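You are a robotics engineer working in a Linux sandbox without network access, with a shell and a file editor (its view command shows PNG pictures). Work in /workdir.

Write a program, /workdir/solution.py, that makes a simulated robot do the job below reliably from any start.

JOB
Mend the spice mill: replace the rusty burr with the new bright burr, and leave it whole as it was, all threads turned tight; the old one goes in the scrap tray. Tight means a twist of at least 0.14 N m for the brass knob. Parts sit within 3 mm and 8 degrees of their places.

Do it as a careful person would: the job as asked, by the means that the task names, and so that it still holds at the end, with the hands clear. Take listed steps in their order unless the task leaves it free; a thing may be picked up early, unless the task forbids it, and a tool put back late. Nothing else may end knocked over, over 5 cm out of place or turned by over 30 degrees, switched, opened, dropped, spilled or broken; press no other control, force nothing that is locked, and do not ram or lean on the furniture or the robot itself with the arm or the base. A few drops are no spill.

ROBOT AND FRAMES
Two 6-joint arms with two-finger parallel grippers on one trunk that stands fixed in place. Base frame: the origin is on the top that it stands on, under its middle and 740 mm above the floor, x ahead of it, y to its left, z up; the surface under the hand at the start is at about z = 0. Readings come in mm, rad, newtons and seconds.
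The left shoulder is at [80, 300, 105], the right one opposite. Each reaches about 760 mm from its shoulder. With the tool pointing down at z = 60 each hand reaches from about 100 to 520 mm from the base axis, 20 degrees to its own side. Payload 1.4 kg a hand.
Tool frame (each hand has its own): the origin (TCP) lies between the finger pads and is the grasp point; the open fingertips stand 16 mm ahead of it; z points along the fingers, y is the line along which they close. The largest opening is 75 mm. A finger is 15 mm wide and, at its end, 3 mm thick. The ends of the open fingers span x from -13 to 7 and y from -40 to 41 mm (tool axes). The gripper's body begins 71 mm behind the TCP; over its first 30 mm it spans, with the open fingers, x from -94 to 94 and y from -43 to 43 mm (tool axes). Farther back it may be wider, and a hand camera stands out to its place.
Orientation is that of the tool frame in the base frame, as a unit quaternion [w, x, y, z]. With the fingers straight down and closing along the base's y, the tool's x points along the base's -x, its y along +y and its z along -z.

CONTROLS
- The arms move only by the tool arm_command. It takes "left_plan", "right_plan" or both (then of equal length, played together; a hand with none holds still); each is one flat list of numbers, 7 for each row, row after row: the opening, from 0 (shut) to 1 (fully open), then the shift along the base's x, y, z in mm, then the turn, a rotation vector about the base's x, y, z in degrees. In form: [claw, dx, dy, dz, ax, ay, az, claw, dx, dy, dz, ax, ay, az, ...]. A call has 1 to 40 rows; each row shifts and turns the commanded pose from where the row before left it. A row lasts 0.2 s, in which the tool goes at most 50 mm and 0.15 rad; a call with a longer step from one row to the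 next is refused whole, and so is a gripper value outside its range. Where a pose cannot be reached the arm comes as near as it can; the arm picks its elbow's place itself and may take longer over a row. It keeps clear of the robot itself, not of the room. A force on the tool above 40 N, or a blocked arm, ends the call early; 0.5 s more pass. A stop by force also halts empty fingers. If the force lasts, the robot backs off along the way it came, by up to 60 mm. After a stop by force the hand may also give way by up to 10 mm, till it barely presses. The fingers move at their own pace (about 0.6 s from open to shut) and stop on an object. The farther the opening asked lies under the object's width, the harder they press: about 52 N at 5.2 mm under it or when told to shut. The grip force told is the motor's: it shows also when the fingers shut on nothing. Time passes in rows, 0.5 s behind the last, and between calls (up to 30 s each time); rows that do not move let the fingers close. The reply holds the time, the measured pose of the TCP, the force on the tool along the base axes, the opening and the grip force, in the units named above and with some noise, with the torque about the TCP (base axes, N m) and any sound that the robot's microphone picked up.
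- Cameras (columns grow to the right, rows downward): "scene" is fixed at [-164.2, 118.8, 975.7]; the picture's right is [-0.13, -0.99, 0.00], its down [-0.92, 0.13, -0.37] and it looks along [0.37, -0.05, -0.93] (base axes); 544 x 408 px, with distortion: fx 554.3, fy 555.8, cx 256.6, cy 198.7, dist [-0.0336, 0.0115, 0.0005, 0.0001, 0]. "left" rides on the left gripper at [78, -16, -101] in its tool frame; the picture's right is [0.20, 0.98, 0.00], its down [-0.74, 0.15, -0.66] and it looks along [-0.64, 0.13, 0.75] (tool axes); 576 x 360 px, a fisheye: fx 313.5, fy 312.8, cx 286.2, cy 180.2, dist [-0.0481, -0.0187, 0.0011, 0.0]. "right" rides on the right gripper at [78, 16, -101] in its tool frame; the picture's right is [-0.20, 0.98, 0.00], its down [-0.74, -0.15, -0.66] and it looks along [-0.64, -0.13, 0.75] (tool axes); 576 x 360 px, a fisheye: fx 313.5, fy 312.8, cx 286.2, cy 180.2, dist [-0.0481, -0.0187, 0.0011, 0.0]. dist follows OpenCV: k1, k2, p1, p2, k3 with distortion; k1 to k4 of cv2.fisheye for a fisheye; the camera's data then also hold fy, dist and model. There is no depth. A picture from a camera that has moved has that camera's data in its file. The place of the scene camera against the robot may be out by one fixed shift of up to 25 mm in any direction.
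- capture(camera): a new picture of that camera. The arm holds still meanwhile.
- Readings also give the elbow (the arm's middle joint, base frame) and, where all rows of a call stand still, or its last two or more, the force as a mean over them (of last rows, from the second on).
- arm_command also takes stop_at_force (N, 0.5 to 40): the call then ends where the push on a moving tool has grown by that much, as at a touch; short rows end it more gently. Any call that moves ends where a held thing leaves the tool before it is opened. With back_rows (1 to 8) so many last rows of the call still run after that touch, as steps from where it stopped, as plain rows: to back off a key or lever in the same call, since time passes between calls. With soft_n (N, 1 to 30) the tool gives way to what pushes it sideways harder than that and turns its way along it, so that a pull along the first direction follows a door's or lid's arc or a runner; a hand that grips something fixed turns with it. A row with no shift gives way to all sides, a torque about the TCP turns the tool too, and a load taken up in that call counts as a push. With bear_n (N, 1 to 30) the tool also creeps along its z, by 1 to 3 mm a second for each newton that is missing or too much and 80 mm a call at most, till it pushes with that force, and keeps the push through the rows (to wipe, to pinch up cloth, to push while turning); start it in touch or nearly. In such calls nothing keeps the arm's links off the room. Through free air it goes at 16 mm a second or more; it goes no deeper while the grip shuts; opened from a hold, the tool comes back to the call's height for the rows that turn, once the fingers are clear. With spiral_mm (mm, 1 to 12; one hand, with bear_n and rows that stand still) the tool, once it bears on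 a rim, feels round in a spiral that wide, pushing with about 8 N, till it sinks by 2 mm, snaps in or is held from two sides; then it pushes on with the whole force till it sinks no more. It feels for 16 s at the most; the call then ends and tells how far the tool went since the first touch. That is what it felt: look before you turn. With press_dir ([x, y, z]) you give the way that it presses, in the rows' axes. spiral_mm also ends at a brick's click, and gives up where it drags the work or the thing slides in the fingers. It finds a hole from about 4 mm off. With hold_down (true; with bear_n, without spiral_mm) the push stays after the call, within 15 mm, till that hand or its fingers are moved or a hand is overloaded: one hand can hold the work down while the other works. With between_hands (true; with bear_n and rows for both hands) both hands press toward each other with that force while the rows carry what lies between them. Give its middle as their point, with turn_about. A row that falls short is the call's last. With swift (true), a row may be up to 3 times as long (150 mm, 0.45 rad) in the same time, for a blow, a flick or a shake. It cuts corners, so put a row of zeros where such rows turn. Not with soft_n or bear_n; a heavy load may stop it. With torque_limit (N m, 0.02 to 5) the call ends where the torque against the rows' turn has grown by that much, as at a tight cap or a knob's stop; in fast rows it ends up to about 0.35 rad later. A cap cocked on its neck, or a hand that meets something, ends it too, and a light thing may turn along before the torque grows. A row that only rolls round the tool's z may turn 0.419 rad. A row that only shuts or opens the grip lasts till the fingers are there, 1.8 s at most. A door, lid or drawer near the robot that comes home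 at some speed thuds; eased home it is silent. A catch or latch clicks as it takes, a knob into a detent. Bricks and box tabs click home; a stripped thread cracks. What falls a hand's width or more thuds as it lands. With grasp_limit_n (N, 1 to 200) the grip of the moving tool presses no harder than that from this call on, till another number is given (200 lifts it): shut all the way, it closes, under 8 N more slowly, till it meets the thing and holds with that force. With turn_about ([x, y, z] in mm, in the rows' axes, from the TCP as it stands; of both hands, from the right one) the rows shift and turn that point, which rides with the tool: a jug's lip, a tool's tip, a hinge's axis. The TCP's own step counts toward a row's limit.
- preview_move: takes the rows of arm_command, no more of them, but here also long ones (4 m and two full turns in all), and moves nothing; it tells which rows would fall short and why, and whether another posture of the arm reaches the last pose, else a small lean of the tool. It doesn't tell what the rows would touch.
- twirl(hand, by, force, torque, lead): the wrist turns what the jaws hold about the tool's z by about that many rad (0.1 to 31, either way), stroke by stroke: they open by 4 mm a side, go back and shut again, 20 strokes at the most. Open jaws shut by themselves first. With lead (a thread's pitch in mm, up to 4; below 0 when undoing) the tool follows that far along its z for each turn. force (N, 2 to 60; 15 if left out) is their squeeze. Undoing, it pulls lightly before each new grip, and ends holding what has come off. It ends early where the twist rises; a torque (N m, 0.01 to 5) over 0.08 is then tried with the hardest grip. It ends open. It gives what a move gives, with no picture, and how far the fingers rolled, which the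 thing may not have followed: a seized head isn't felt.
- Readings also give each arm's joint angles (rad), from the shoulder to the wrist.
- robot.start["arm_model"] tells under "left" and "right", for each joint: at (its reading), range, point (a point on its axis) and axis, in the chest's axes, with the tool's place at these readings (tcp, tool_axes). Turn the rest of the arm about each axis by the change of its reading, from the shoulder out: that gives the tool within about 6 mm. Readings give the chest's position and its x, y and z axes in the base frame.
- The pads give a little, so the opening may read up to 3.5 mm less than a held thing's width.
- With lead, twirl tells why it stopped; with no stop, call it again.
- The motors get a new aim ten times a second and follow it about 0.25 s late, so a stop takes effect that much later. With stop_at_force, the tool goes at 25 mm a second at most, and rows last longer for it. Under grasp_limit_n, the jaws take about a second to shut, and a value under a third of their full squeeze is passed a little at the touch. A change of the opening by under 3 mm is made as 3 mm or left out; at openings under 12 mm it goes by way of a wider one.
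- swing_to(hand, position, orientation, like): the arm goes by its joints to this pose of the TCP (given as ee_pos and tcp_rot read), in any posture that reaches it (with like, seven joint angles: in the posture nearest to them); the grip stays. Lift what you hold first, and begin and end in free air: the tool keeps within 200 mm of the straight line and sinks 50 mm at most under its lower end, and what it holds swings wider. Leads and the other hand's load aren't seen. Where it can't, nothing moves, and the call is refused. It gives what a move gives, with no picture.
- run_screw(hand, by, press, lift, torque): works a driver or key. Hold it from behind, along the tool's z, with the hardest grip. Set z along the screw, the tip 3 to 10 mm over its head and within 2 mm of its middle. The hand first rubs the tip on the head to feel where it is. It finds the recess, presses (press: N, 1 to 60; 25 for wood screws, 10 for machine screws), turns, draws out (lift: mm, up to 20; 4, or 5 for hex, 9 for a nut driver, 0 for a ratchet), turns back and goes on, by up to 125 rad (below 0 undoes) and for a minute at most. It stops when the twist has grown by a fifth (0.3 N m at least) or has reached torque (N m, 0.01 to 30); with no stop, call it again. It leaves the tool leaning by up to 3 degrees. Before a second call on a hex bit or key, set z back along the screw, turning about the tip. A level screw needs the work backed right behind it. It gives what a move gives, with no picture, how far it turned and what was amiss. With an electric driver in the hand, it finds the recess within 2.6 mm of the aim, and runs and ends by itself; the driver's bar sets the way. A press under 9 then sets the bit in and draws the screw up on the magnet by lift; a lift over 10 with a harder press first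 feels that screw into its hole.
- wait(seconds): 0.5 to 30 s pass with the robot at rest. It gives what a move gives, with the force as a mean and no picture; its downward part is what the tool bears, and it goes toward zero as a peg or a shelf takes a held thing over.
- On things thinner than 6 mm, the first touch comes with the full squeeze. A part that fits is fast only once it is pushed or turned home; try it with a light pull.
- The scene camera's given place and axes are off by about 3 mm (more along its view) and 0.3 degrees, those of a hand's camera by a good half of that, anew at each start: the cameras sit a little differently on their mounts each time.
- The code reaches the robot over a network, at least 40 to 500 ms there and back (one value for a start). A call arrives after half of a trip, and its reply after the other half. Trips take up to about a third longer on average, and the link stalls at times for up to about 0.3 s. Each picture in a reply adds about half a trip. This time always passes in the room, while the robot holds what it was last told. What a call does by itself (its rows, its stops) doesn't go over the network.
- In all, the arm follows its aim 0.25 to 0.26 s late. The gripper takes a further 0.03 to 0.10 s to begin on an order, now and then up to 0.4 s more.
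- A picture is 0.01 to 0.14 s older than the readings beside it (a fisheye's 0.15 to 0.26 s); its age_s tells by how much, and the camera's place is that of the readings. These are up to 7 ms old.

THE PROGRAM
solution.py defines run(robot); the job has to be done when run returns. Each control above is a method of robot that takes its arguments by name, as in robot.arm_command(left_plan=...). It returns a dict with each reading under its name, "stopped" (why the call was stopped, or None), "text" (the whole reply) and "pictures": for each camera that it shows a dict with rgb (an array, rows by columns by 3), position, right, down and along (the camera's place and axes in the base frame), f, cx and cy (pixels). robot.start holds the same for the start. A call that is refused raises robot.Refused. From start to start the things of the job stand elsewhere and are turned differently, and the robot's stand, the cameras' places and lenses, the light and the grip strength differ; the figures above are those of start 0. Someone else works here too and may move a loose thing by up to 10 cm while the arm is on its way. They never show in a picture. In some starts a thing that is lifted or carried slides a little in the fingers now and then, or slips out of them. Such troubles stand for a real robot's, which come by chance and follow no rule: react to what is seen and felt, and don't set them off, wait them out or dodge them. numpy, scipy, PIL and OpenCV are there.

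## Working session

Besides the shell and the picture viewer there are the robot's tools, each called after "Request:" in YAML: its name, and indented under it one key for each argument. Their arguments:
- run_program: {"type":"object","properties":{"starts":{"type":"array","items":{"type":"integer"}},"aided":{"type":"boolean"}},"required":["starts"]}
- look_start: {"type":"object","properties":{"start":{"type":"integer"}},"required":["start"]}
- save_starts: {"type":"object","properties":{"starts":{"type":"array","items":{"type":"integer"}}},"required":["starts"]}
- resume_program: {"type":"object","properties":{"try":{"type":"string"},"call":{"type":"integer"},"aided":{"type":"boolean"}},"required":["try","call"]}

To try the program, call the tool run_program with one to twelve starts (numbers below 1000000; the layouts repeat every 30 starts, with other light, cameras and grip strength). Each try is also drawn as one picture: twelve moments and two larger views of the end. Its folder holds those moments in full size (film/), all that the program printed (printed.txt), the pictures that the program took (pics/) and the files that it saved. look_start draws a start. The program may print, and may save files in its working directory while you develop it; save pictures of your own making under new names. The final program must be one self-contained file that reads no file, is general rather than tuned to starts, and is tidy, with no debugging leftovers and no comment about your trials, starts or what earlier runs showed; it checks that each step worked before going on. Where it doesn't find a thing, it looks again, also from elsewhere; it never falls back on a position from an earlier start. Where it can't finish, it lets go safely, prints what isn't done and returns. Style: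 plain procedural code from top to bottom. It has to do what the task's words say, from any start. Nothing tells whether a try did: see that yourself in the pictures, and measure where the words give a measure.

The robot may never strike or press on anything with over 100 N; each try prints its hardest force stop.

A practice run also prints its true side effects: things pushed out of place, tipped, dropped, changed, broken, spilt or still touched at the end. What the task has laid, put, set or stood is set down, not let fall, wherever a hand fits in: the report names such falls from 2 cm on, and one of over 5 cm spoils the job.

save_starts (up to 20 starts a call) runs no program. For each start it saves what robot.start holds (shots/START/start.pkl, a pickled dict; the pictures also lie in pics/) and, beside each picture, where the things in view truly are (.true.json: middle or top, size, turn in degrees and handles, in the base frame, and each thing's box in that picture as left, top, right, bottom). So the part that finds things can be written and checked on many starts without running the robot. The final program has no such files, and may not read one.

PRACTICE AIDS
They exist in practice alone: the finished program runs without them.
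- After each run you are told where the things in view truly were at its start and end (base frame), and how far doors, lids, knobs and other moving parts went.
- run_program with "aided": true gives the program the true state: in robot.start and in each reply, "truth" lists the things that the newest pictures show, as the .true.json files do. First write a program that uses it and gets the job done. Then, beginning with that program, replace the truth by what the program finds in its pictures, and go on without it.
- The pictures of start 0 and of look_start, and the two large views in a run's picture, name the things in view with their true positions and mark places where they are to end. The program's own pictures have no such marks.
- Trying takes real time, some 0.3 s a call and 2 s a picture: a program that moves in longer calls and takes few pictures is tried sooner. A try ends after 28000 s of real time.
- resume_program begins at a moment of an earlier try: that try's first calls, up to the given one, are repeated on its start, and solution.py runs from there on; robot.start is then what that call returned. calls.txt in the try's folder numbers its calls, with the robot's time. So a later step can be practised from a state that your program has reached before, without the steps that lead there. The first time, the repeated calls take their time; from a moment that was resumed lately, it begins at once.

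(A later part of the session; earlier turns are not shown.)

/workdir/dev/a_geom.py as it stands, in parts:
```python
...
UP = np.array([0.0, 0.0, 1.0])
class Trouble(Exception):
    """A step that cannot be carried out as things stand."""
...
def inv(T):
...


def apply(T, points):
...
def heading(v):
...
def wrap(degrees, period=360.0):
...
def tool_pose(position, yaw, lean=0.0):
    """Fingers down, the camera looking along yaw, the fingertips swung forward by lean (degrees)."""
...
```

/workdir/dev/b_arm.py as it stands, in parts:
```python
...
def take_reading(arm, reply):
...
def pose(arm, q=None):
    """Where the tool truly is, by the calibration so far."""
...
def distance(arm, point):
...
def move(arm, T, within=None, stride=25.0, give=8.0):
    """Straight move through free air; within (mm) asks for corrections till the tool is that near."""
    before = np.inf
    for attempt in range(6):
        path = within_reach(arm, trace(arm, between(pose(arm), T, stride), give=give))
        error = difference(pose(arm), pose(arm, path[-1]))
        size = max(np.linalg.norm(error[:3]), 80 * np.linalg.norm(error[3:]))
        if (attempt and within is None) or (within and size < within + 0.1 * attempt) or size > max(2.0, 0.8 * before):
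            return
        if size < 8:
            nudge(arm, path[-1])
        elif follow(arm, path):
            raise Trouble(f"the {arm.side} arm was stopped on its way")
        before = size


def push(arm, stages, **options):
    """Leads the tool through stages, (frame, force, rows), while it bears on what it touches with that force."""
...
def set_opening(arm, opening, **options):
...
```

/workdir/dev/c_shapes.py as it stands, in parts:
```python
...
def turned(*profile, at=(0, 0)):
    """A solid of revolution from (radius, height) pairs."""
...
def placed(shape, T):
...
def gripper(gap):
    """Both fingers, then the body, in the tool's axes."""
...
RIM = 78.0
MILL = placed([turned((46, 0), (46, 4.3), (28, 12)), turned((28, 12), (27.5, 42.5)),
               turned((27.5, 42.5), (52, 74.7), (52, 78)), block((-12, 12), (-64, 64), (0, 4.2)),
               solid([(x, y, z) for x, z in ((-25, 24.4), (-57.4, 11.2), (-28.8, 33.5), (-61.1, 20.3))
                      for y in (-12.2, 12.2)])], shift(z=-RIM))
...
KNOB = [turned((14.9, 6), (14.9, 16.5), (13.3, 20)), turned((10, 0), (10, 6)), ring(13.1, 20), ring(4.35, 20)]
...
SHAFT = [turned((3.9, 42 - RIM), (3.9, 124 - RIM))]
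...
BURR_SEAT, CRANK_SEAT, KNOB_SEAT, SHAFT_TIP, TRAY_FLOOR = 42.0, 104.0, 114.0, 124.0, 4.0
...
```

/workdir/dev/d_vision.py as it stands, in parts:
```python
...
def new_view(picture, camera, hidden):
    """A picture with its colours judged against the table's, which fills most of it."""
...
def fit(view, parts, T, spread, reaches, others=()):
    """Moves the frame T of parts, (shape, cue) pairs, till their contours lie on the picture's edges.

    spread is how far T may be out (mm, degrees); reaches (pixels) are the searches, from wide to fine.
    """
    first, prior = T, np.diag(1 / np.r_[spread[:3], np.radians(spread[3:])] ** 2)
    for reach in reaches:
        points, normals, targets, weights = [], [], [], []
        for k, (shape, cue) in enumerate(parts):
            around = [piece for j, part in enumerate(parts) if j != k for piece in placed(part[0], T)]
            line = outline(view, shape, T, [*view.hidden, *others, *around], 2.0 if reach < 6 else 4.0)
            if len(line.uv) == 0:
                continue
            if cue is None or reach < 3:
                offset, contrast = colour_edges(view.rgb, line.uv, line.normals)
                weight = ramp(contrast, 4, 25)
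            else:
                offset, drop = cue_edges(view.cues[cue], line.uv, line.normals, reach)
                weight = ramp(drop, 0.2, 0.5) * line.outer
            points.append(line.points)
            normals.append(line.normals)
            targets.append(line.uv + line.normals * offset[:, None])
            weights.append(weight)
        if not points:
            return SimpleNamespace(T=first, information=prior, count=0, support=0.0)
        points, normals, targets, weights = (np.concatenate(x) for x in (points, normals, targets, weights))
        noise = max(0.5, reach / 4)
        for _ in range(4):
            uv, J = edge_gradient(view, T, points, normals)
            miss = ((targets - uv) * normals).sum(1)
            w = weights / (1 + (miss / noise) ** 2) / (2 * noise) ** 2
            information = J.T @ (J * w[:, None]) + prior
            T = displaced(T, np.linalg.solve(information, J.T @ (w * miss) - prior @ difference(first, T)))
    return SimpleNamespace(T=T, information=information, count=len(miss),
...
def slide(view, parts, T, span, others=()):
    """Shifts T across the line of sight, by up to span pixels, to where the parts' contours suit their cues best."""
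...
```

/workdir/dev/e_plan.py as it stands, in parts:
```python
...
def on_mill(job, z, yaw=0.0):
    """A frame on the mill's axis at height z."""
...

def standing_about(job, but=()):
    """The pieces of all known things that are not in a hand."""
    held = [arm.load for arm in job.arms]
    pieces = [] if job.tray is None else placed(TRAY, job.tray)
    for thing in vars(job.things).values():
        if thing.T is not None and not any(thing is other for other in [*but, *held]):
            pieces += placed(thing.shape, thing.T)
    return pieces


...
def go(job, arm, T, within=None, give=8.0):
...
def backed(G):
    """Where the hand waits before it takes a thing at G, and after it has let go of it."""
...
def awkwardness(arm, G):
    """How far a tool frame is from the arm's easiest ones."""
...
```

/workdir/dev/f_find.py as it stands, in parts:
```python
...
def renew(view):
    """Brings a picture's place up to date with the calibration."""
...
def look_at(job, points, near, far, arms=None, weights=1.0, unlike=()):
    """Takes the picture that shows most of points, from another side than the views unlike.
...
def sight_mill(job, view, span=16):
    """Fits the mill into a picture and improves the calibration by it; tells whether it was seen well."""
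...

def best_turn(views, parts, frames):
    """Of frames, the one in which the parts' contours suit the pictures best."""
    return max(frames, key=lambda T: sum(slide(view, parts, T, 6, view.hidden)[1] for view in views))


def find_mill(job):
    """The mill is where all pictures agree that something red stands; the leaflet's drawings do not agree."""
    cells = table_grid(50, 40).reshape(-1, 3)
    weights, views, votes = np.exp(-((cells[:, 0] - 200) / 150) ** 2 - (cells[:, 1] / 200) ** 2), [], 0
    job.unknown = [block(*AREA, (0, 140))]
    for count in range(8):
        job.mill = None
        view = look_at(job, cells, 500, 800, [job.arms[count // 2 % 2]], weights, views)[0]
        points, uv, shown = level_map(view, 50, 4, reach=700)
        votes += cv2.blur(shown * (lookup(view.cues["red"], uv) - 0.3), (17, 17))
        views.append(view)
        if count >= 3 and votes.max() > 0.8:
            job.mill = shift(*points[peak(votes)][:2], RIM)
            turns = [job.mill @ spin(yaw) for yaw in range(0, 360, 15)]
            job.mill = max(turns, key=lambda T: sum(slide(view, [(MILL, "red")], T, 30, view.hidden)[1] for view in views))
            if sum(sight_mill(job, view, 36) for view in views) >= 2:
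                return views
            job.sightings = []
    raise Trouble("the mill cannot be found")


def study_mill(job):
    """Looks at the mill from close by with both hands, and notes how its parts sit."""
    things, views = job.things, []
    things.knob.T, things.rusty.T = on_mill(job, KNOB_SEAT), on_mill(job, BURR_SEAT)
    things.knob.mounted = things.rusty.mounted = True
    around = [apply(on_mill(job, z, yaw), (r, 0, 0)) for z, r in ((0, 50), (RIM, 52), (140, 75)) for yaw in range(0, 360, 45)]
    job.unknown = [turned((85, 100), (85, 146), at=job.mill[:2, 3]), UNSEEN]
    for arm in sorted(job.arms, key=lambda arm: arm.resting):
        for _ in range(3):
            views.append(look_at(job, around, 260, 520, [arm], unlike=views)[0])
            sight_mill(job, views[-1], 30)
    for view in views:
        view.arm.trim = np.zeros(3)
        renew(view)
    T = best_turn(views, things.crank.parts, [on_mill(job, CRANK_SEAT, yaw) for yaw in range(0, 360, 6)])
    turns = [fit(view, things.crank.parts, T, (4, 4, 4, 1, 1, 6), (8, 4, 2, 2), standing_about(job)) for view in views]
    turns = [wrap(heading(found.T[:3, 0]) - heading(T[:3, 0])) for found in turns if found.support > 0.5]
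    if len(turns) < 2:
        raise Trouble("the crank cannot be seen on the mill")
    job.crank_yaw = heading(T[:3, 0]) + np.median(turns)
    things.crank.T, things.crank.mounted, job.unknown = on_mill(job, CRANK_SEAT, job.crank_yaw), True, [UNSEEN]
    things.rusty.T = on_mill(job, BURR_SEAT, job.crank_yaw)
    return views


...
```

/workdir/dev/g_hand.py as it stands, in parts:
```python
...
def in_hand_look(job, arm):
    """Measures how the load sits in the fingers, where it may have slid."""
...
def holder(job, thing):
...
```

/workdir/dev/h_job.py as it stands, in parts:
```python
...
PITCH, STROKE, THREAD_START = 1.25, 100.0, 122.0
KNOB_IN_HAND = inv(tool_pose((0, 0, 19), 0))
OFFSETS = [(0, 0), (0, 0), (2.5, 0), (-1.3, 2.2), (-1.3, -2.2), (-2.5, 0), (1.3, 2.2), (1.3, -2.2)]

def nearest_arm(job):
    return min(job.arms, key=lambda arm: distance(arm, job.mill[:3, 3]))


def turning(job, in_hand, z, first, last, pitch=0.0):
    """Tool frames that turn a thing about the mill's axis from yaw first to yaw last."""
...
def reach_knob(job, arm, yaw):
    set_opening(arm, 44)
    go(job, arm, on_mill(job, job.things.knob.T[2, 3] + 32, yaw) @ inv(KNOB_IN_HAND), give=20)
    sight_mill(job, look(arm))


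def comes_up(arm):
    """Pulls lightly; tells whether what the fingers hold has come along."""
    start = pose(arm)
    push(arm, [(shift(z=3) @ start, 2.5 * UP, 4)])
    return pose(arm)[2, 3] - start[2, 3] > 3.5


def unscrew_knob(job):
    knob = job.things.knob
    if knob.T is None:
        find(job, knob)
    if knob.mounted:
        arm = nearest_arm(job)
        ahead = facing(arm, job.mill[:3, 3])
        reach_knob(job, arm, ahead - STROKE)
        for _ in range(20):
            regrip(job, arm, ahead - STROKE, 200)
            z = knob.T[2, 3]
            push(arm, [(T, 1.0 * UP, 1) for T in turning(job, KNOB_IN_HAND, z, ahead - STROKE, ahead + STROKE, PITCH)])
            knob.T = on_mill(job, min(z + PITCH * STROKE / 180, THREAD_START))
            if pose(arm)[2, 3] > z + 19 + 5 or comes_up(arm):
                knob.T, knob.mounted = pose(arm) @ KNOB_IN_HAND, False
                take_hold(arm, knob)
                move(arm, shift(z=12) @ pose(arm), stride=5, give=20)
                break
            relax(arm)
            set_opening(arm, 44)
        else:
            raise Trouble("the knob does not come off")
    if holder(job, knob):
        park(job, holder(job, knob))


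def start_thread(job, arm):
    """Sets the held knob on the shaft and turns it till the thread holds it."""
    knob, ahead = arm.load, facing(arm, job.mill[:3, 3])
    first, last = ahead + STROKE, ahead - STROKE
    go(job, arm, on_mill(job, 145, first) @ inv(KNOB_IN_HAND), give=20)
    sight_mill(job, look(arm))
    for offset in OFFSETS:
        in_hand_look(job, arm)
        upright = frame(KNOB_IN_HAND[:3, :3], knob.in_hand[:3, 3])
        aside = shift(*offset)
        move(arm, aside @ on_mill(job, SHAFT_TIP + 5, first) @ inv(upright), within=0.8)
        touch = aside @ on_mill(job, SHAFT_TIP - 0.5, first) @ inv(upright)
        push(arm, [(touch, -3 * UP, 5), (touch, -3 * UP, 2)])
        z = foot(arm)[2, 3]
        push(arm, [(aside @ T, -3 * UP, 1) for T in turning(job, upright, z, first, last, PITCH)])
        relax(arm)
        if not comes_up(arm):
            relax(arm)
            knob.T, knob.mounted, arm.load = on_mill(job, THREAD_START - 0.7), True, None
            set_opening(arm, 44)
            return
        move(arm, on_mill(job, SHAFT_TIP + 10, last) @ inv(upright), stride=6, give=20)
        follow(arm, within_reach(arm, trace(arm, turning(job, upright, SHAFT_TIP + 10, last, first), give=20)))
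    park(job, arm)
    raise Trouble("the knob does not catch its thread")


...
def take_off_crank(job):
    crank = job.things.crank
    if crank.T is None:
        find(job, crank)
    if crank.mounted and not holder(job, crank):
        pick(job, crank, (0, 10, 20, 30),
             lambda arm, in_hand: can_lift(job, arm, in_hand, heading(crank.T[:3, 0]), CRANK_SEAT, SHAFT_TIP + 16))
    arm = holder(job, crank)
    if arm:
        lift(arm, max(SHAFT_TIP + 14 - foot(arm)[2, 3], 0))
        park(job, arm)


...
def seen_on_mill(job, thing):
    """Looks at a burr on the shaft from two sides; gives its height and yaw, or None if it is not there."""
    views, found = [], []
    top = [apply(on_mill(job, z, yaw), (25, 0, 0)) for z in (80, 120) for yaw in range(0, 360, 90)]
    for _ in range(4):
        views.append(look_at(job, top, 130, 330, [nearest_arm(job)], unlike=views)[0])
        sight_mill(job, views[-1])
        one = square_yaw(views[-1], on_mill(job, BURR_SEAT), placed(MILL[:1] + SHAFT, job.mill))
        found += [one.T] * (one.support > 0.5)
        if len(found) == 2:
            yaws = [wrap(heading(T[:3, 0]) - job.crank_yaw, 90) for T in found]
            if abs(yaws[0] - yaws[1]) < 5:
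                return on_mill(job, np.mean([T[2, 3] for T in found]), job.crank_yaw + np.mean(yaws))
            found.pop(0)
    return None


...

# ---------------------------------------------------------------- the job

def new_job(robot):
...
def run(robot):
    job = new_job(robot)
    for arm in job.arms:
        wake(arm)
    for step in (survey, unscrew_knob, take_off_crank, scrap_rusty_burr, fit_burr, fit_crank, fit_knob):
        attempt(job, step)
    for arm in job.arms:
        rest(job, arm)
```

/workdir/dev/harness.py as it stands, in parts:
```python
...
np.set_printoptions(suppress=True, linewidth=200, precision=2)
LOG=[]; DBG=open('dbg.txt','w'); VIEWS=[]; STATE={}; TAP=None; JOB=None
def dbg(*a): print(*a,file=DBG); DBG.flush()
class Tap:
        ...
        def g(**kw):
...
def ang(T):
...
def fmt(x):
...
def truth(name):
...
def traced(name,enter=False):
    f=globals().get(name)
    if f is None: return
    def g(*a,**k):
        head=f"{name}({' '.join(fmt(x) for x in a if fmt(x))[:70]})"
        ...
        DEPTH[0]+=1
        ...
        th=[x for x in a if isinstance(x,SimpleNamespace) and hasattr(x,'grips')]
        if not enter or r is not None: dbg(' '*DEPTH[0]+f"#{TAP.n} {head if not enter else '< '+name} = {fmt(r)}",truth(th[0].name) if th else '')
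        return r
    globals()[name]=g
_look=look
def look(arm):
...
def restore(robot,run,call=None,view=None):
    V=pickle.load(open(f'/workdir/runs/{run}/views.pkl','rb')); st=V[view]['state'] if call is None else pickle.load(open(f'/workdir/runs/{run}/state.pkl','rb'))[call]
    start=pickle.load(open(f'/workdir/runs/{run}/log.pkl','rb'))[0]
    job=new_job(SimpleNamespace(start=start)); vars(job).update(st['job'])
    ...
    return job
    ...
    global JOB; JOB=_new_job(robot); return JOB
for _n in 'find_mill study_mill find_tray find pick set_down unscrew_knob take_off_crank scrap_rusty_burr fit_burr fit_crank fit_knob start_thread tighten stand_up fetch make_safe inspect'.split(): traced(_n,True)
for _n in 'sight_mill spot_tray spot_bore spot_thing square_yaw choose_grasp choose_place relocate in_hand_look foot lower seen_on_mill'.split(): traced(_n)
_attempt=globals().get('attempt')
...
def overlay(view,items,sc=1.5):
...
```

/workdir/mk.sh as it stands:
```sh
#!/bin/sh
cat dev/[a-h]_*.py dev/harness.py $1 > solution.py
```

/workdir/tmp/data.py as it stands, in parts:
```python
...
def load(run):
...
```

```bash
cd /workdir && cat > tmp/core.py <<'EOF'
import glob, pickle, os, sys
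_src=''.join(open(f).read() for f in sorted(glob.glob('/workdir/dev/[a-h]_*.py')))+open('/workdir/dev/harness.py').read().replace("open('dbg.txt','w')","open('/dev/null','w')").replace("for _n in '","for _n in [] and '").replace("look=look","look=look")
exec(_src)
def fake(start): return SimpleNamespace(start=start)
def load_view(run,k):
    """(job, view) as they were when view k was taken"""
    V=pickle.load(open(f'/workdir/runs/{run}/views.pkl','rb')); v=V[k]
    job=restore(None,run,view=k); arm=job.arms[v['side']=='right']
    view=new_view(v['pic'],v['tool']@v['mount'],placed(gripper(v['gap']),v['tool'])); view.arm,view.q,view.tool,view.truth=arm,v['q'],v['tool'],v['truth']
    return job,view
def calls(run): return pickle.load(open(f'/workdir/runs/{run}/log.pkl','rb'))[1]
def montage(ims,cols,name='/workdir/tmp/m.png'):
    ims=list(ims)
    while len(ims)%cols: ims.append(np.zeros_like(ims[0]))
    cv2.imwrite(name,np.vstack([np.hstack(ims[i:i+cols]) for i in range(0,len(ims),cols)]))
EOF
cat > tmp/a1.py <<'EOF'
exec(open('/workdir/tmp/core.py').read())
run='025_start4'
job,view=load_view(run,15); arm=view.arm; L=calls(run)
print('mill',fmt(job.mill),'trim',arm.trim,np.degrees(arm.offsets))
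for i in list(range(38,66))+[79,80,81,112,113,114,115,116]:
    n,kw,r=L[i-1]
    if n!='arm_command': continue
    take_reading(arm,r); P=pose(arm); print(i,len(kw['left_plan'])//7,P[:3,3]-job.mill[:3,3]*(1,1,0),ang(P),arm.gap)
for k in (15,16,38,39):
    j,v=load_view(run,k); print(k,fmt(j.things.knob.in_hand),j.arms[0].trim)
f=fit(view,job.things.knob.parts,view.tool@job.things.knob.in_hand,(3,3,3,3,3,6),(8,6,4,2,2,2)); print(fmt(inv(view.tool)@f.T))
j2,v2=load_view(run,14)
montage([overlay(view,[(KNOB,f.T)],1.2),overlay(v2,[(KNOB,on_mill(j2,114)),(MILL,j2.mill)],1.2)],2)
EOF
python3 tmp/a1.py
```

```text
mill <225.7 24.8 78.0 y-1.1 t0.0> trim [-0.7   0.86  0.58] [ 0.62  0.41 -0.25  1.54 -1.81  0.45]
38 30 [  0.35   0.97 166.41] [-159.7    0.9   -0.3] 44.0
40 5 [ -1.25   1.55 129.19] [-159.1    0.3   -1.2] 44.0
41 5 [  1.23  -1.71 129.53] [-158.5   -0.    -0.1] 44.0
42 3 [  1.67   0.6  129.94] [-158.2   -0.6   -0.5] 28.8
43 28 [ -3.1   -0.66 130.38] [39.4 -0.   3.5] 29.1
44 5 [ -4.25  -0.08 130.59] [39.8  0.1  6. ] 29.1
45 3 [ -4.22   0.18 130.72] [39.8  0.2  7.6] 29.4
46 3 [ -4.23  -0.11 130.41] [39.6  0.3  7.6] 44.5
47 30 [  0.78  -5.13 131.2 ] [-158.6    0.7    0.7] 44.5
48 5 [  0.31  -3.42 132.97] [-159.5    0.5    0.8] 44.5
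49 5 [  0.76  -0.22 133.92] [-159.2   -0.     0. ] 44.5
50 3 [  0.46   0.59 133.53] [-159.2   -0.    -0.1] 29.1
51 28 [ -1.9    0.2  133.78] [40.1 -0.   2.4] 29.1
52 5 [ -2.86   1.38 134.42] [40.3 -0.1  3.9] 29.4
53 3 [ -2.84   1.56 134.42] [40.3 -0.   5. ] 29.4
54 3 [ -2.45   0.76 134.31] [40.1 -0.1  4.9] 44.5
55 30 [  4.01   0.9  134.83] [-159.1   -1.1    0.8] 44.5
56 5 [ -0.53  -0.51 135.46] [-159.    -0.     0.7] 44.5
57 3 [ -1.03   0.01 135.4 ] [-158.9    0.1    0.5] 28.6
58 29 [ -1.09   0.77 135.94] [40.  -0.1  2. ] 28.6
59 5 [ -2.46   1.57 136.66] [40.2 -0.2  3.1] 28.6
60 3 [ -2.35   1.76 136.4 ] [40.2 -0.   3.8] 28.6
61 3 [ -2.27   0.68 135.97] [40.  -0.   3.5] 43.7
62 30 [  3.01  -0.14 135.48] [-158.5   -1.2    0.4] 43.7
63 5 [  1.85  -0.67 135.56] [-159.3   -0.     0.5] 43.7
64 5 [ -0.74  -1.28 135.5 ] [-159.2    0.     0.3] 43.7
65 3 [ -1.23  -0.27 135.62] [-159.1   -0.     0.1] 29.1
79 5 [ -0.54   1.   133.97] [-159.     0.2   -0.1] 43.7
80 3 [  0.05   0.88 133.56] [-158.9    0.2   -0. ] 28.6
81 28 [ -1.31   0.92 133.89] [39.8  0.6  2.1] 28.6
112 29 [ -2.11   1.43 138.05] [-159.     0.1    0.1] 44.0
113 5 [ -0.71   2.29 137.84] [-159.2   -0.     0. ] 44.0
114 3 [ -0.52   0.69 138.21] [-159.3    0.     0.3] 29.1
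115 29 [ -1.67   1.35 142.6 ] [40.8 -0.5  1.1] 29.1
116 5 [ -2.43   2.83 150.73] [41.3 -0.5  1.4] 29.1
15 <0.0 0.0 19.0 y-180.0 t180.0> [-0.7   0.86  0.58]
16 <0.1 -0.1 14.4 y-179.5 t178.7> [-0.7   0.86  0.58]
38 <-1.1 -0.9 16.7 y-110.5 t179.4> [-0.64 -2.37 -0.55]
39 <-1.1 -0.9 16.7 y-110.5 t179.4> [ 1.97  0.89 -0.5 ]
<0.3 -0.1 14.1 y-178.9 t178.8>
```

View /workdir/tmp/m.png

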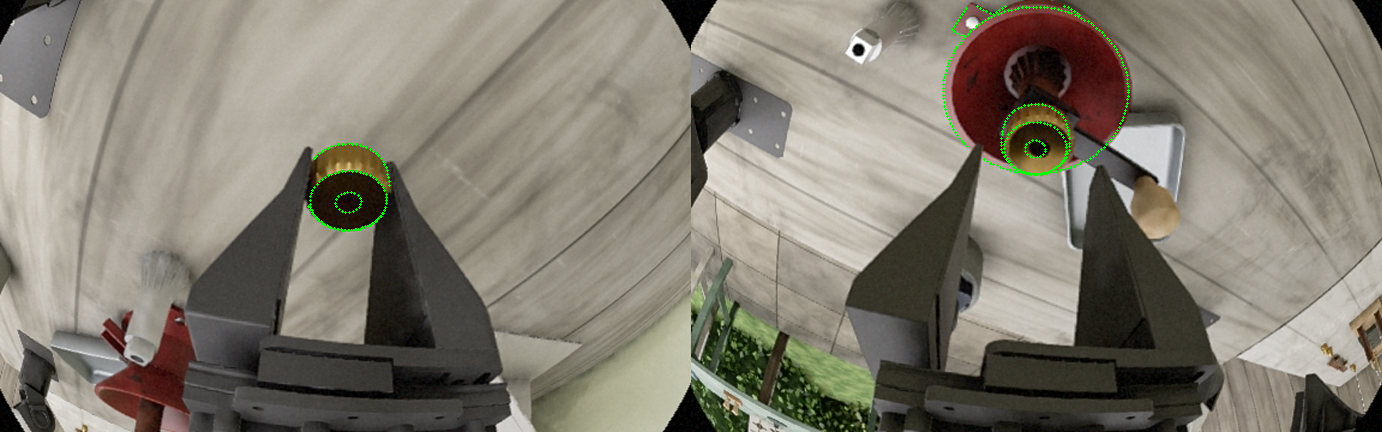

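```bash
cd /workdir && cat > tmp/a2.py <<'EOF'
exec(open('/workdir/tmp/core.py').read())
run='025_start4'; ims=[]
for k in (18,23,27,28,29,35,36,39):
    job,view=load_view(run,k); arm=view.arm; th=arm.load; H=th.in_hand.copy()
    look=lambda a: view
    f=in_hand_look(job,arm); t=[v for n,v in view.truth.items() if th.name.split()[0] in n][0]
    c={'knob':(0,0,10),'crank':(34,0,20.5)}.get(th.name,(0,0,36))
    print(k,th.name,'prior',fmt(H),'fit',fmt(th.in_hand),f.support,'centre-mill',apply(f.T,c)-job.mill[:3,3]*(1,1,0),'true',np.array(t['centre'])-(235,30,0),t['yaw'],t['tilt'],fmt(f.T))
    ims.append(overlay(view,[(th.shape,f.T)],1.6)[90:480,300:700])
montage(ims,4)
EOF
python3 tmp/a2.py
```

```text
18 crank prior <-7.8 -2.2 21.7 y-179.9 t178.1> fit <-8.9 -0.5 21.6 y-179.8 t177.5> 0.6271186440677966 centre-mill [  3.33 402.04  42.01] true [-49. 388.  43.] 155.0 3 <213.9 396.4 22.8 y62.5 t2.8>
23 rusty burr prior <15.3 1.1 42.5 y-146.9 t159.8> fit <14.3 0.2 43.8 y-151.1 t158.9> 0.6175115207373272 centre-mill [ -53.87 -114.18   52.39] true [ -50. -112.   51.] -6.0 2 <171.9 -86.2 16.4 y-101.1 t3.2>
27 bright burr prior <16.5 1.1 44.3 y104.2 t161.7> fit <17.5 -0.3 42.2 y104.8 t160.6> 0.6048387096774194 centre-mill [ -1.37  -0.11 172.77] true [ -3.   2. 173.] -95.0 1 <224.3 26.8 136.8 y-2.2 t1.8>
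28 bright burr prior <17.5 -0.3 42.2 y104.8 t160.6> fit <17.4 -0.3 42.5 y109.9 t160.5> 0.6408163265306123 centre-mill [ -1.3    1.46 174.64] true [ -3.   4. 175.] -94.0 1 <225.1 27.5 138.6 y-6.8 t0.1>
29 bright burr prior <17.4 -0.3 42.5 y109.9 t160.5> fit <17.5 -0.1 42.5 y110.4 t160.4> 0.6611570247933884 centre-mill [  0.65   2.5  170.98] true [ -2.   4. 171.] -89.0 1 <227.1 29.2 135.0 y-1.6 t1.1>
35 crank prior <-5.4 -2.3 23.6 y-179.7 t179.6> fit <-4.2 -0.1 23.4 y-178.6 t179.4> 0.5346534653465347 centre-mill [  3.34 -33.61 152.95] true [ 37.   2. 155.] 0.0 1 <230.9 24.5 133.1 y-92.5 t1.6>
36 crank prior <-4.2 -0.1 23.4 y-178.6 t179.4> fit <-5.0 0.2 24.1 y-180.0 t179.2> 0.6256410256410256 centre-mill [ -1.33 -32.74 154.62] true [ 32.   4. 156.] 2.0 1 <225.1 24.8 133.7 y-89.5 t0.9>
39 knob prior <-1.1 -0.9 16.7 y-110.5 t179.4> fit <0.2 -0.1 16.2 y-109.3 t178.3> 0.8534031413612565 centre-mill [ -1.61   3.2  157.93] true [ -3.   3. 158.] -124.0 1 <224.6 26.2 147.9 y-29.7 t2.2>
```

View /workdir/tmp/m.png

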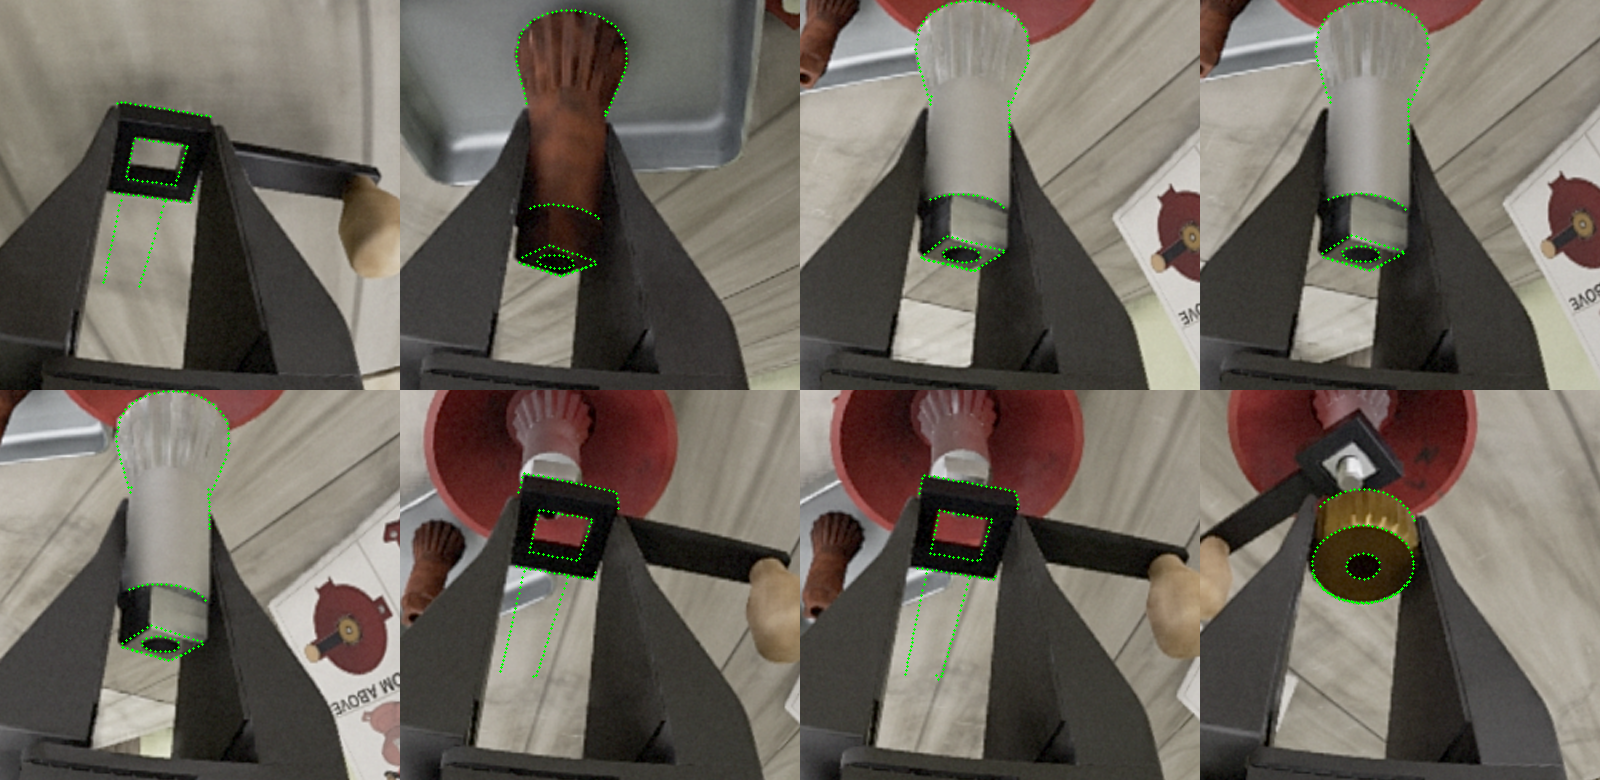

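```bash
cd /workdir && cat > tmp/a3.py <<'EOF'
exec(open('/workdir/tmp/core.py').read())
run='025_start4'; ims=[]
for k in (17,22,26,30,34,38):
    job,view=load_view(run,k); arm=view.arm
    sight_mill(job,view)
    ims.append(overlay(view,[(MILL+SHAFT,job.mill)],1.5)[0:400,170:700])
montage(ims,3)
EOF
python3 tmp/a3.py
```

```text
(no output)
```

View /workdir/tmp/m.png

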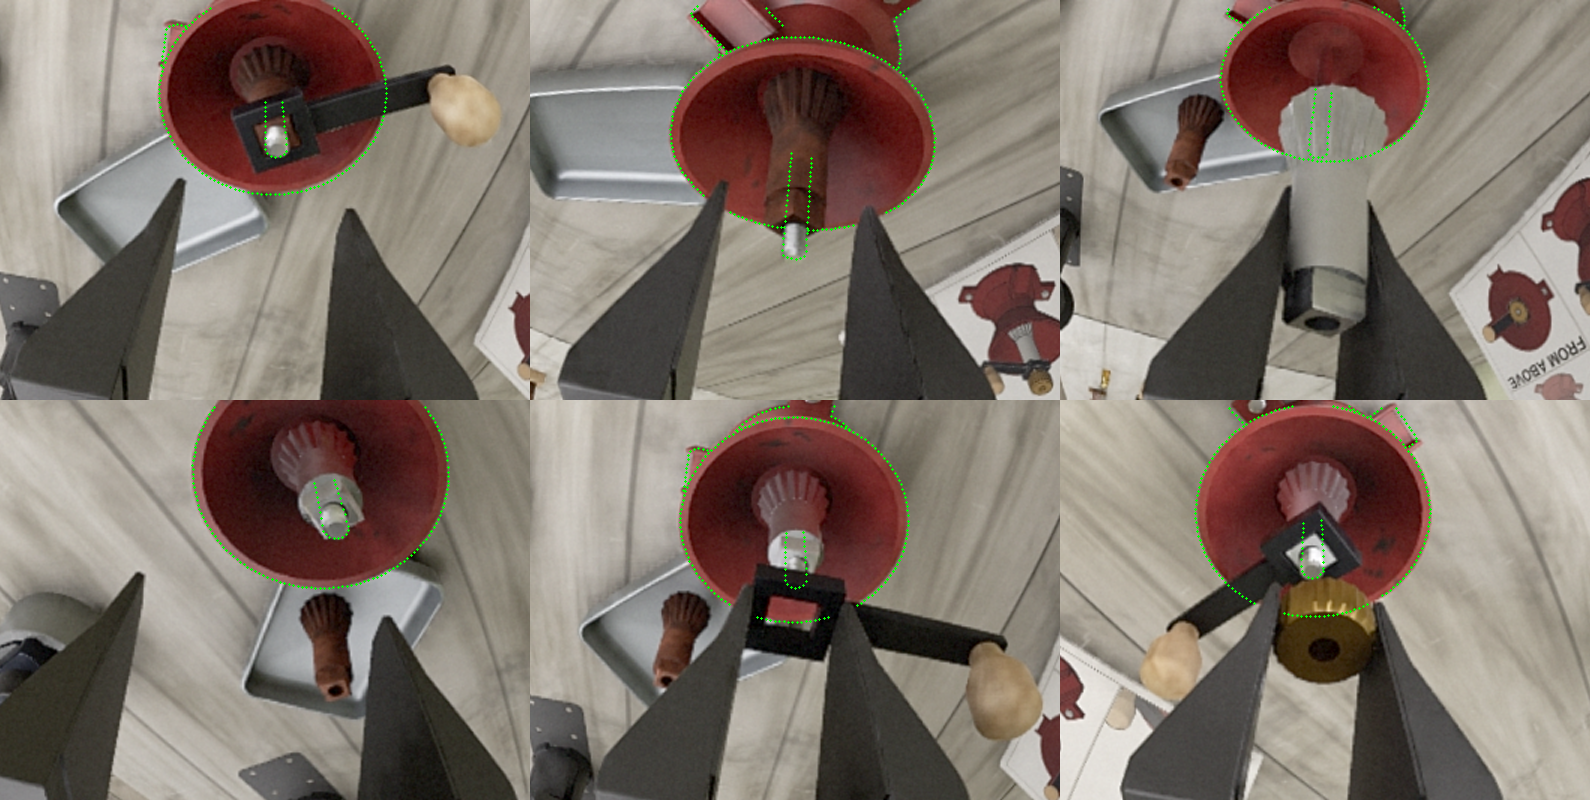

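```bash
cd /workdir && python3 - <<'EOF'
import re
def sub(f,a,b,cnt=1):
    s=open(f).read(); assert a in s,(f,a); open(f,'w').write(s.replace(a,b,cnt))
sub('dev/b_arm.py','''    before = np.inf
    for attempt in range(6):''','''    before, stalls = np.inf, 0
    for attempt in range(7):''')
sub('dev/b_arm.py','''        if (attempt and within is None) or (within and size < within + 0.1 * attempt) or size > max(2.0, 0.8 * before):
            return''','''        stalls += size > max(2.0, 0.8 * before)
        if (attempt and within is None) or (within and size < within + 0.1 * attempt) or stalls > 1:
            return''')
# per-part support
sub('dev/d_vision.py','''        points, normals, targets, weights = [], [], [], []
        for k, (shape, cue) in enumerate(parts):''','''        points, normals, targets, weights, owners = [], [], [], [], []
        for k, (shape, cue) in enumerate(parts):''')
sub('dev/d_vision.py','''            weights.append(weight)
''','''            weights.append(weight)
            owners.append(np.full(len(weight), k))
''')
sub('dev/d_vision.py','''        points, normals, targets, weights = (np.concatenate(x) for x in (points, normals, targets, weights))''','''        points, normals, targets, weights, owners = map(np.concatenate, (points, normals, targets, weights, owners))''')
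s=open('dev/f_find.py').read()
a=s.index('    T = best_turn(views, things.crank.parts'); b=s.index('    things.crank.T, things.crank.mounted, job.unknown')
s=s[:a]+'''    job.crank_yaw = crank_turn(job, views)
    if job.crank_yaw is None:
        raise Trouble("the crank cannot be seen on the mill")
'''+s[b:]
a=s.index('def best_turn'); b=s.index('def find_mill')
s=s[:a]+'''def crank_turn(job, views):
    """The way that the crank points on the mill, if at least two pictures show it there."""
    parts, others = job.things.crank.parts, standing_about(job, [job.things.crank])
    T = max((on_mill(job, CRANK_SEAT, yaw) for yaw in range(0, 360, 6)),
            key=lambda T: sum(slide(view, parts, T, 6, view.hidden)[1] for view in views))
    fits = [fit(view, parts, T, (4, 4, 3, 3, 3, 6), (8, 4, 2, 2), others) for view in views]
    turns = [wrap(heading(found.T[:3, 0]) - heading(T[:3, 0])) for found in fits if found.support > 0.55]
    return heading(T[:3, 0]) + np.median(turns) if len(turns) > 1 else None


def look_over_mill(job, views, radius):
    """Adds a picture of the top of the mill, from a new side, to views."""
    top = [apply(on_mill(job, z, yaw), (r, 0, 0)) for z, r in ((RIM, 40), (130, radius)) for yaw in range(0, 360, 45)]
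    views.append(look_at(job, top, 110 + radius, 310 + radius, [nearest_arm(job)], unlike=views)[0])
    sight_mill(job, views[-1])


def find_crank_on_mill(job):
    """Notes which way the crank points, for it turns at a touch; tells whether it is on the mill."""
    views, crank = [], job.things.crank
    job.unknown = [turned((85, 100), (85, 146), at=job.mill[:2, 3])]
    for _ in range(4):
        look_over_mill(job, views, 80)
        yaw = crank_turn(job, views) if len(views) > 1 else None
        if yaw is not None:
            crank.T, crank.mounted = on_mill(job, CRANK_SEAT, yaw), True
            break
    job.unknown = []
    return yaw is not None


'''+s[b:]
open('dev/f_find.py','w').write(s)
sub('dev/h_job.py','''def nearest_arm(job):
    return min(job.arms, key=lambda arm: distance(arm, job.mill[:3, 3]))


''','')
sub('dev/e_plan.py','''def standing_about''','''def nearest_arm(job):
    return min(job.arms, key=lambda arm: distance(arm, job.mill[:3, 3]))


def standing_about''')
sub('dev/h_job.py','''KNOB_IN_HAND = inv(tool_pose((0, 0, 19), 0))''','''KNOB_GRIP = 21.5
KNOB_IN_HAND = inv(tool_pose((0, 0, KNOB_GRIP), 0))''')
sub('dev/h_job.py','z + 19 + 5','z + KNOB_GRIP + 5')
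sub('dev/h_job.py','''    sight_mill(job, look(arm))


def comes_up''','''    sight_mill(job, look(arm))
    move(arm, on_mill(job, job.things.knob.T[2, 3] + 6, yaw) @ inv(KNOB_IN_HAND), stride=10, give=12)
    if not sight_knob(job, arm):
        raise Trouble("the knob is not seen on the shaft")


def sight_knob(job, arm):
    """Corrects the hand's place by a close picture of the knob on the shaft; tells whether it is there."""
    knob, view = job.things.knob, look(arm)
    found = fit(view, knob.parts, slide(view, knob.parts, knob.T, 16, view.hidden)[0], (3, 3, 3, 1, 1, 1), (8, 6, 4, 2, 2))
    if found.support > 0.55:
        arm.trim = arm.trim + apply(knob.T, (0, 0, 14)) - apply(found.T, (0, 0, 14))
    return found.support > 0.55


def comes_up''')
sub('dev/h_job.py','''        start_thread(job, arm)
    else:''','''        start_thread(job, arm)
        sight_knob(job, arm)
    else:''')
sub('dev/h_job.py','''    if crank.mounted and not holder(job, crank):
''','''    if crank.mounted and not holder(job, crank):
        if not find_crank_on_mill(job):
            raise Trouble("the crank cannot be seen on the mill")
        job.things.rusty.T = on_mill(job, BURR_SEAT, heading(crank.T[:3, 0]))
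''')
sub('dev/h_job.py','''    top = [apply(on_mill(job, z, yaw), (25, 0, 0)) for z in (80, 120) for yaw in range(0, 360, 90)]
    for _ in range(4):
        views.append(look_at(job, top, 130, 330, [nearest_arm(job)], unlike=views)[0])
        sight_mill(job, views[-1])
''','''    for _ in range(4):
        look_over_mill(job, views, 20)
''')
sub('dev/h_job.py','''# ---------------------------------------------------------------- the job
''','''def turn_crank_back(job):
    """Takes the handle between the open fingers and leads the crank to where it pointed at first."""
    crank, arm = job.things.crank, nearest_arm(job)
    for _ in range(6):
        if not find_crank_on_mill(job):
            raise Trouble("the crank cannot be seen on the mill")
        first = heading(crank.T[:3, 0])
        turn = np.clip(wrap(job.crank_yaw - first), -60, 60)
        if abs(turn) < 5:
            return
        forks = [inv(tool_pose((70, 0, 36), yaw)) for yaw in (0, 180)]
        fork = min(forks, key=lambda in_hand: awkwardness(arm, on_mill(job, 0, first + turn / 2) @ inv(in_hand)))
        set_opening(arm, 45)
        go(job, arm, backed(crank.T @ inv(fork)), give=25)
        move(arm, crank.T @ inv(fork), within=2.5, stride=10, give=15)
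        set_opening(arm, 25)
        push(arm, [(T, 0 * UP, 2) for T in turning(job, fork, CRANK_SEAT, first, first + turn)])
        set_opening(arm, 45)
        move(arm, backed(pose(arm)), stride=12, give=30)
    raise Trouble("the crank does not point as it did")


# ---------------------------------------------------------------- the job
''')
sub('dev/h_job.py','fit_crank, fit_knob):','fit_crank, fit_knob, turn_crank_back):')
sub('dev/d_vision.py','''        points, normals, targets, weights, owners = [], [], [], [], []''','''        points, normals, targets, weights = [], [], [], []''')
sub('dev/d_vision.py','''            owners.append(np.full(len(weight), k))
''','')
sub('dev/d_vision.py','''        points, normals, targets, weights, owners = map(np.concatenate, (points, normals, targets, weights, owners))''','''        points, normals, targets, weights = map(np.concatenate, (points, normals, targets, weights))''')
sub('dev/harness.py',"lower seen_on_mill'","lower seen_on_mill crank_turn sight_knob'")
sub('dev/harness.py',"make_safe inspect'","make_safe inspect turn_crank_back'")
sub('dev/harness.py',"    globals()[name]=g","    g.__name__=name; globals()[name]=g")
sub('dev/harness.py',"if not enter or r is not None:","if (not enter or r is not None) and not (name=='sight_mill' and r) and not (name.startswith('spot_') and r is None):")
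EOF
./mk.sh && cat > tmp/a4.py <<'EOF'
exec(open('/workdir/tmp/core.py').read())
run='025_start4'
job,_=load_view(run,12); views=[load_view(run,k)[1] for k in range(6,12)]
for v in views: v.arm=job.arms[v.arm.side=='right']; v.arm.trim=np.zeros(3); renew(v)
f=fit
def fit(*a,**k):
    r=f(*a,**k); print(fmt(r)); return r
print(crank_turn(job,views))
EOF
python3 tmp/a4.py; python3 tmp/lay.py | head -32
```

```text
fit<227.7 23.8 102.6 y-94.0 t2.0> s0.72 n82
fit<226.2 26.0 103.5 y-91.5 t1.8> s0.74 n119
fit<224.1 25.8 104.6 y-90.3 t4.0> s0.91 n171
fit<224.9 25.2 105.0 y-91.5 t3.0> s0.80 n137
fit<224.8 25.6 105.1 y-90.9 t3.3> s0.72 n120
fit<223.6 25.5 101.7 y-89.9 t0.7> s0.79 n148
-91.17732354299231
0 [([135.0, 80.0], -90.0), ([243.0, 201.0], -22.0), ([158.0, -58.0], 78.0), ([436.0, 152.0], -87.0)]
1 [([235.0, -70.0], -90.0), ([262.0, 189.0], 48.0), ([324.0, -160.0], -90.0), ([530.0, -54.0], -86.0)]
2 [([235.0, 30.0], -90.0), ([112.0, 4.0], 27.0), ([255.0, -110.0], -92.0), ([571.0, 170.0], -97.0)]
3 [([235.0, 30.0], -90.0), ([152.0, 142.0], -168.0), ([187.0, -103.0], 136.0), ([492.0, -45.0], -87.0)]
4 [([235.0, 30.0], -90.0), ([207.0, 135.0], -97.0), ([185.0, -91.0], -140.0), ([562.0, 23.0], -78.0)]
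5 [([235.0, 130.0], -90.0), ([77.0, 105.0], -23.0), ([267.0, 6.0], 174.0), ([603.0, 150.0], -95.0)]
6 [([235.0, 130.0], -90.0), ([215.0, 315.0], -7.0), ([240.0, -70.0], -90.0), ([505.0, 256.0], -91.0)]
7 [([185.0, -20.0], -90.0), ([161.0, 112.0], 42.0), ([177.0, -144.0], -177.0), ([471.0, 41.0], -84.0)]
8 [([185.0, 80.0], -90.0), ([34.0, 164.0], -96.0), ([190.0, -120.0], -90.0), ([532.0, 197.0], -85.0)]
9 [([185.0, 30.0], -90.0), ([160.0, 204.0], 173.0), ([180.0, -110.0], -27.0), ([544.0, 111.0], -84.0)]
10 [([185.0, 130.0], -90.0), ([245.0, 328.0], -45.0), ([190.0, -70.0], -90.0), ([515.0, 3.0], -104.0)]
11 [([235.0, 30.0], -90.0), ([110.0, -12.0], 100.0), ([240.0, -170.0], -90.0), ([524.0, -91.0], -95.0)]
12 [([235.0, -70.0], -90.0), ([243.0, 82.0], 139.0), ([261.0, -201.0], 100.0), ([603.0, -12.0], -89.0)]
13 [([185.0, 80.0], -90.0), ([289.0, 57.0], 107.0), ([190.0, -120.0], -90.0), ([487.0, 117.0], -78.0)]
14 [([235.0, 30.0], -90.0), ([95.0, 16.0], 51.0), ([255.0, -111.0], -140.0), ([548.0, 135.0], -105.0)]
15 [([185.0, 80.0], -90.0), ([254.0, -13.0], -12.0), ([190.0, -120.0], -90.0), ([511.0, 17.0], -96.0)]
16 [([235.0, 30.0], -90.0), ([337.0, 192.0], -127.0), ([279.0, -93.0], 117.0), ([518.0, -6.0], -94.0)]
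17 [([235.0, -20.0], -90.0), ([228.0, 140.0], -116.0), ([198.0, -157.0], 95.0), ([528.0, 83.0], -73.0)]
18 [([185.0, 80.0], -90.0), ([297.0, 73.0], 78.0), ([190.0, -120.0], -90.0), ([489.0, -39.0], -86.0)]
19 [([235.0, 80.0], -90.0), ([79.0, 120.0], -71.0), ([240.0, -120.0], -90.0), ([518.0, 58.0], -107.0)]
20 [([185.0, -20.0], -90.0), ([312.0, 240.0], 52.0), ([196.0, -136.0], 9.0), ([496.0, -75.0], -84.0)]
21 [([235.0, 30.0], -90.0), ([121.0, 53.0], 96.0), ([240.0, -170.0], -90.0), ([533.0, -11.0], -75.0)]
22 [([235.0, 30.0], -90.0), ([247.0, 168.0], -33.0), ([240.0, -170.0], -90.0), ([607.0, 75.0], -87.0)]
23 [([235.0, 30.0], -90.0), ([116.0, 83.0], 159.0), ([271.0, -108.0], 115.0), ([500.0, 129.0], -101.0)]
24 [([235.0, 30.0], -90.0), ([340.0, 133.0], 100.0), ([285.0, -91.0], -58.0), ([543.0, 163.0], -82.0)]
25 [([235.0, 80.0], -90.0), ([160.0, 93.0], -67.0), ([167.0, -41.0], 120.0), ([539.0, -40.0], -81.0)]
26 [([235.0, 30.0], -90.0), ([333.0, 8.0], -116.0), ([240.0, -170.0], -90.0), ([577.0, 24.0], -104.0)]
27 [([235.0, 80.0], -90.0), ([205.0, 184.0], -99.0), ([207.0, -37.0], -24.0), ([574.0, 27.0], -78.0)]
28 [([185.0, 80.0], -90.0), ([222.0, 210.0], -130.0), ([190.0, -120.0], -90.0), ([522.0, 184.0], -89.0)]
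29 [([235.0, 30.0], -90.0), ([44.0, 130.0], 74.0), ([240.0, -170.0], -90.0), ([564.0, 155.0], -75.0)]
```

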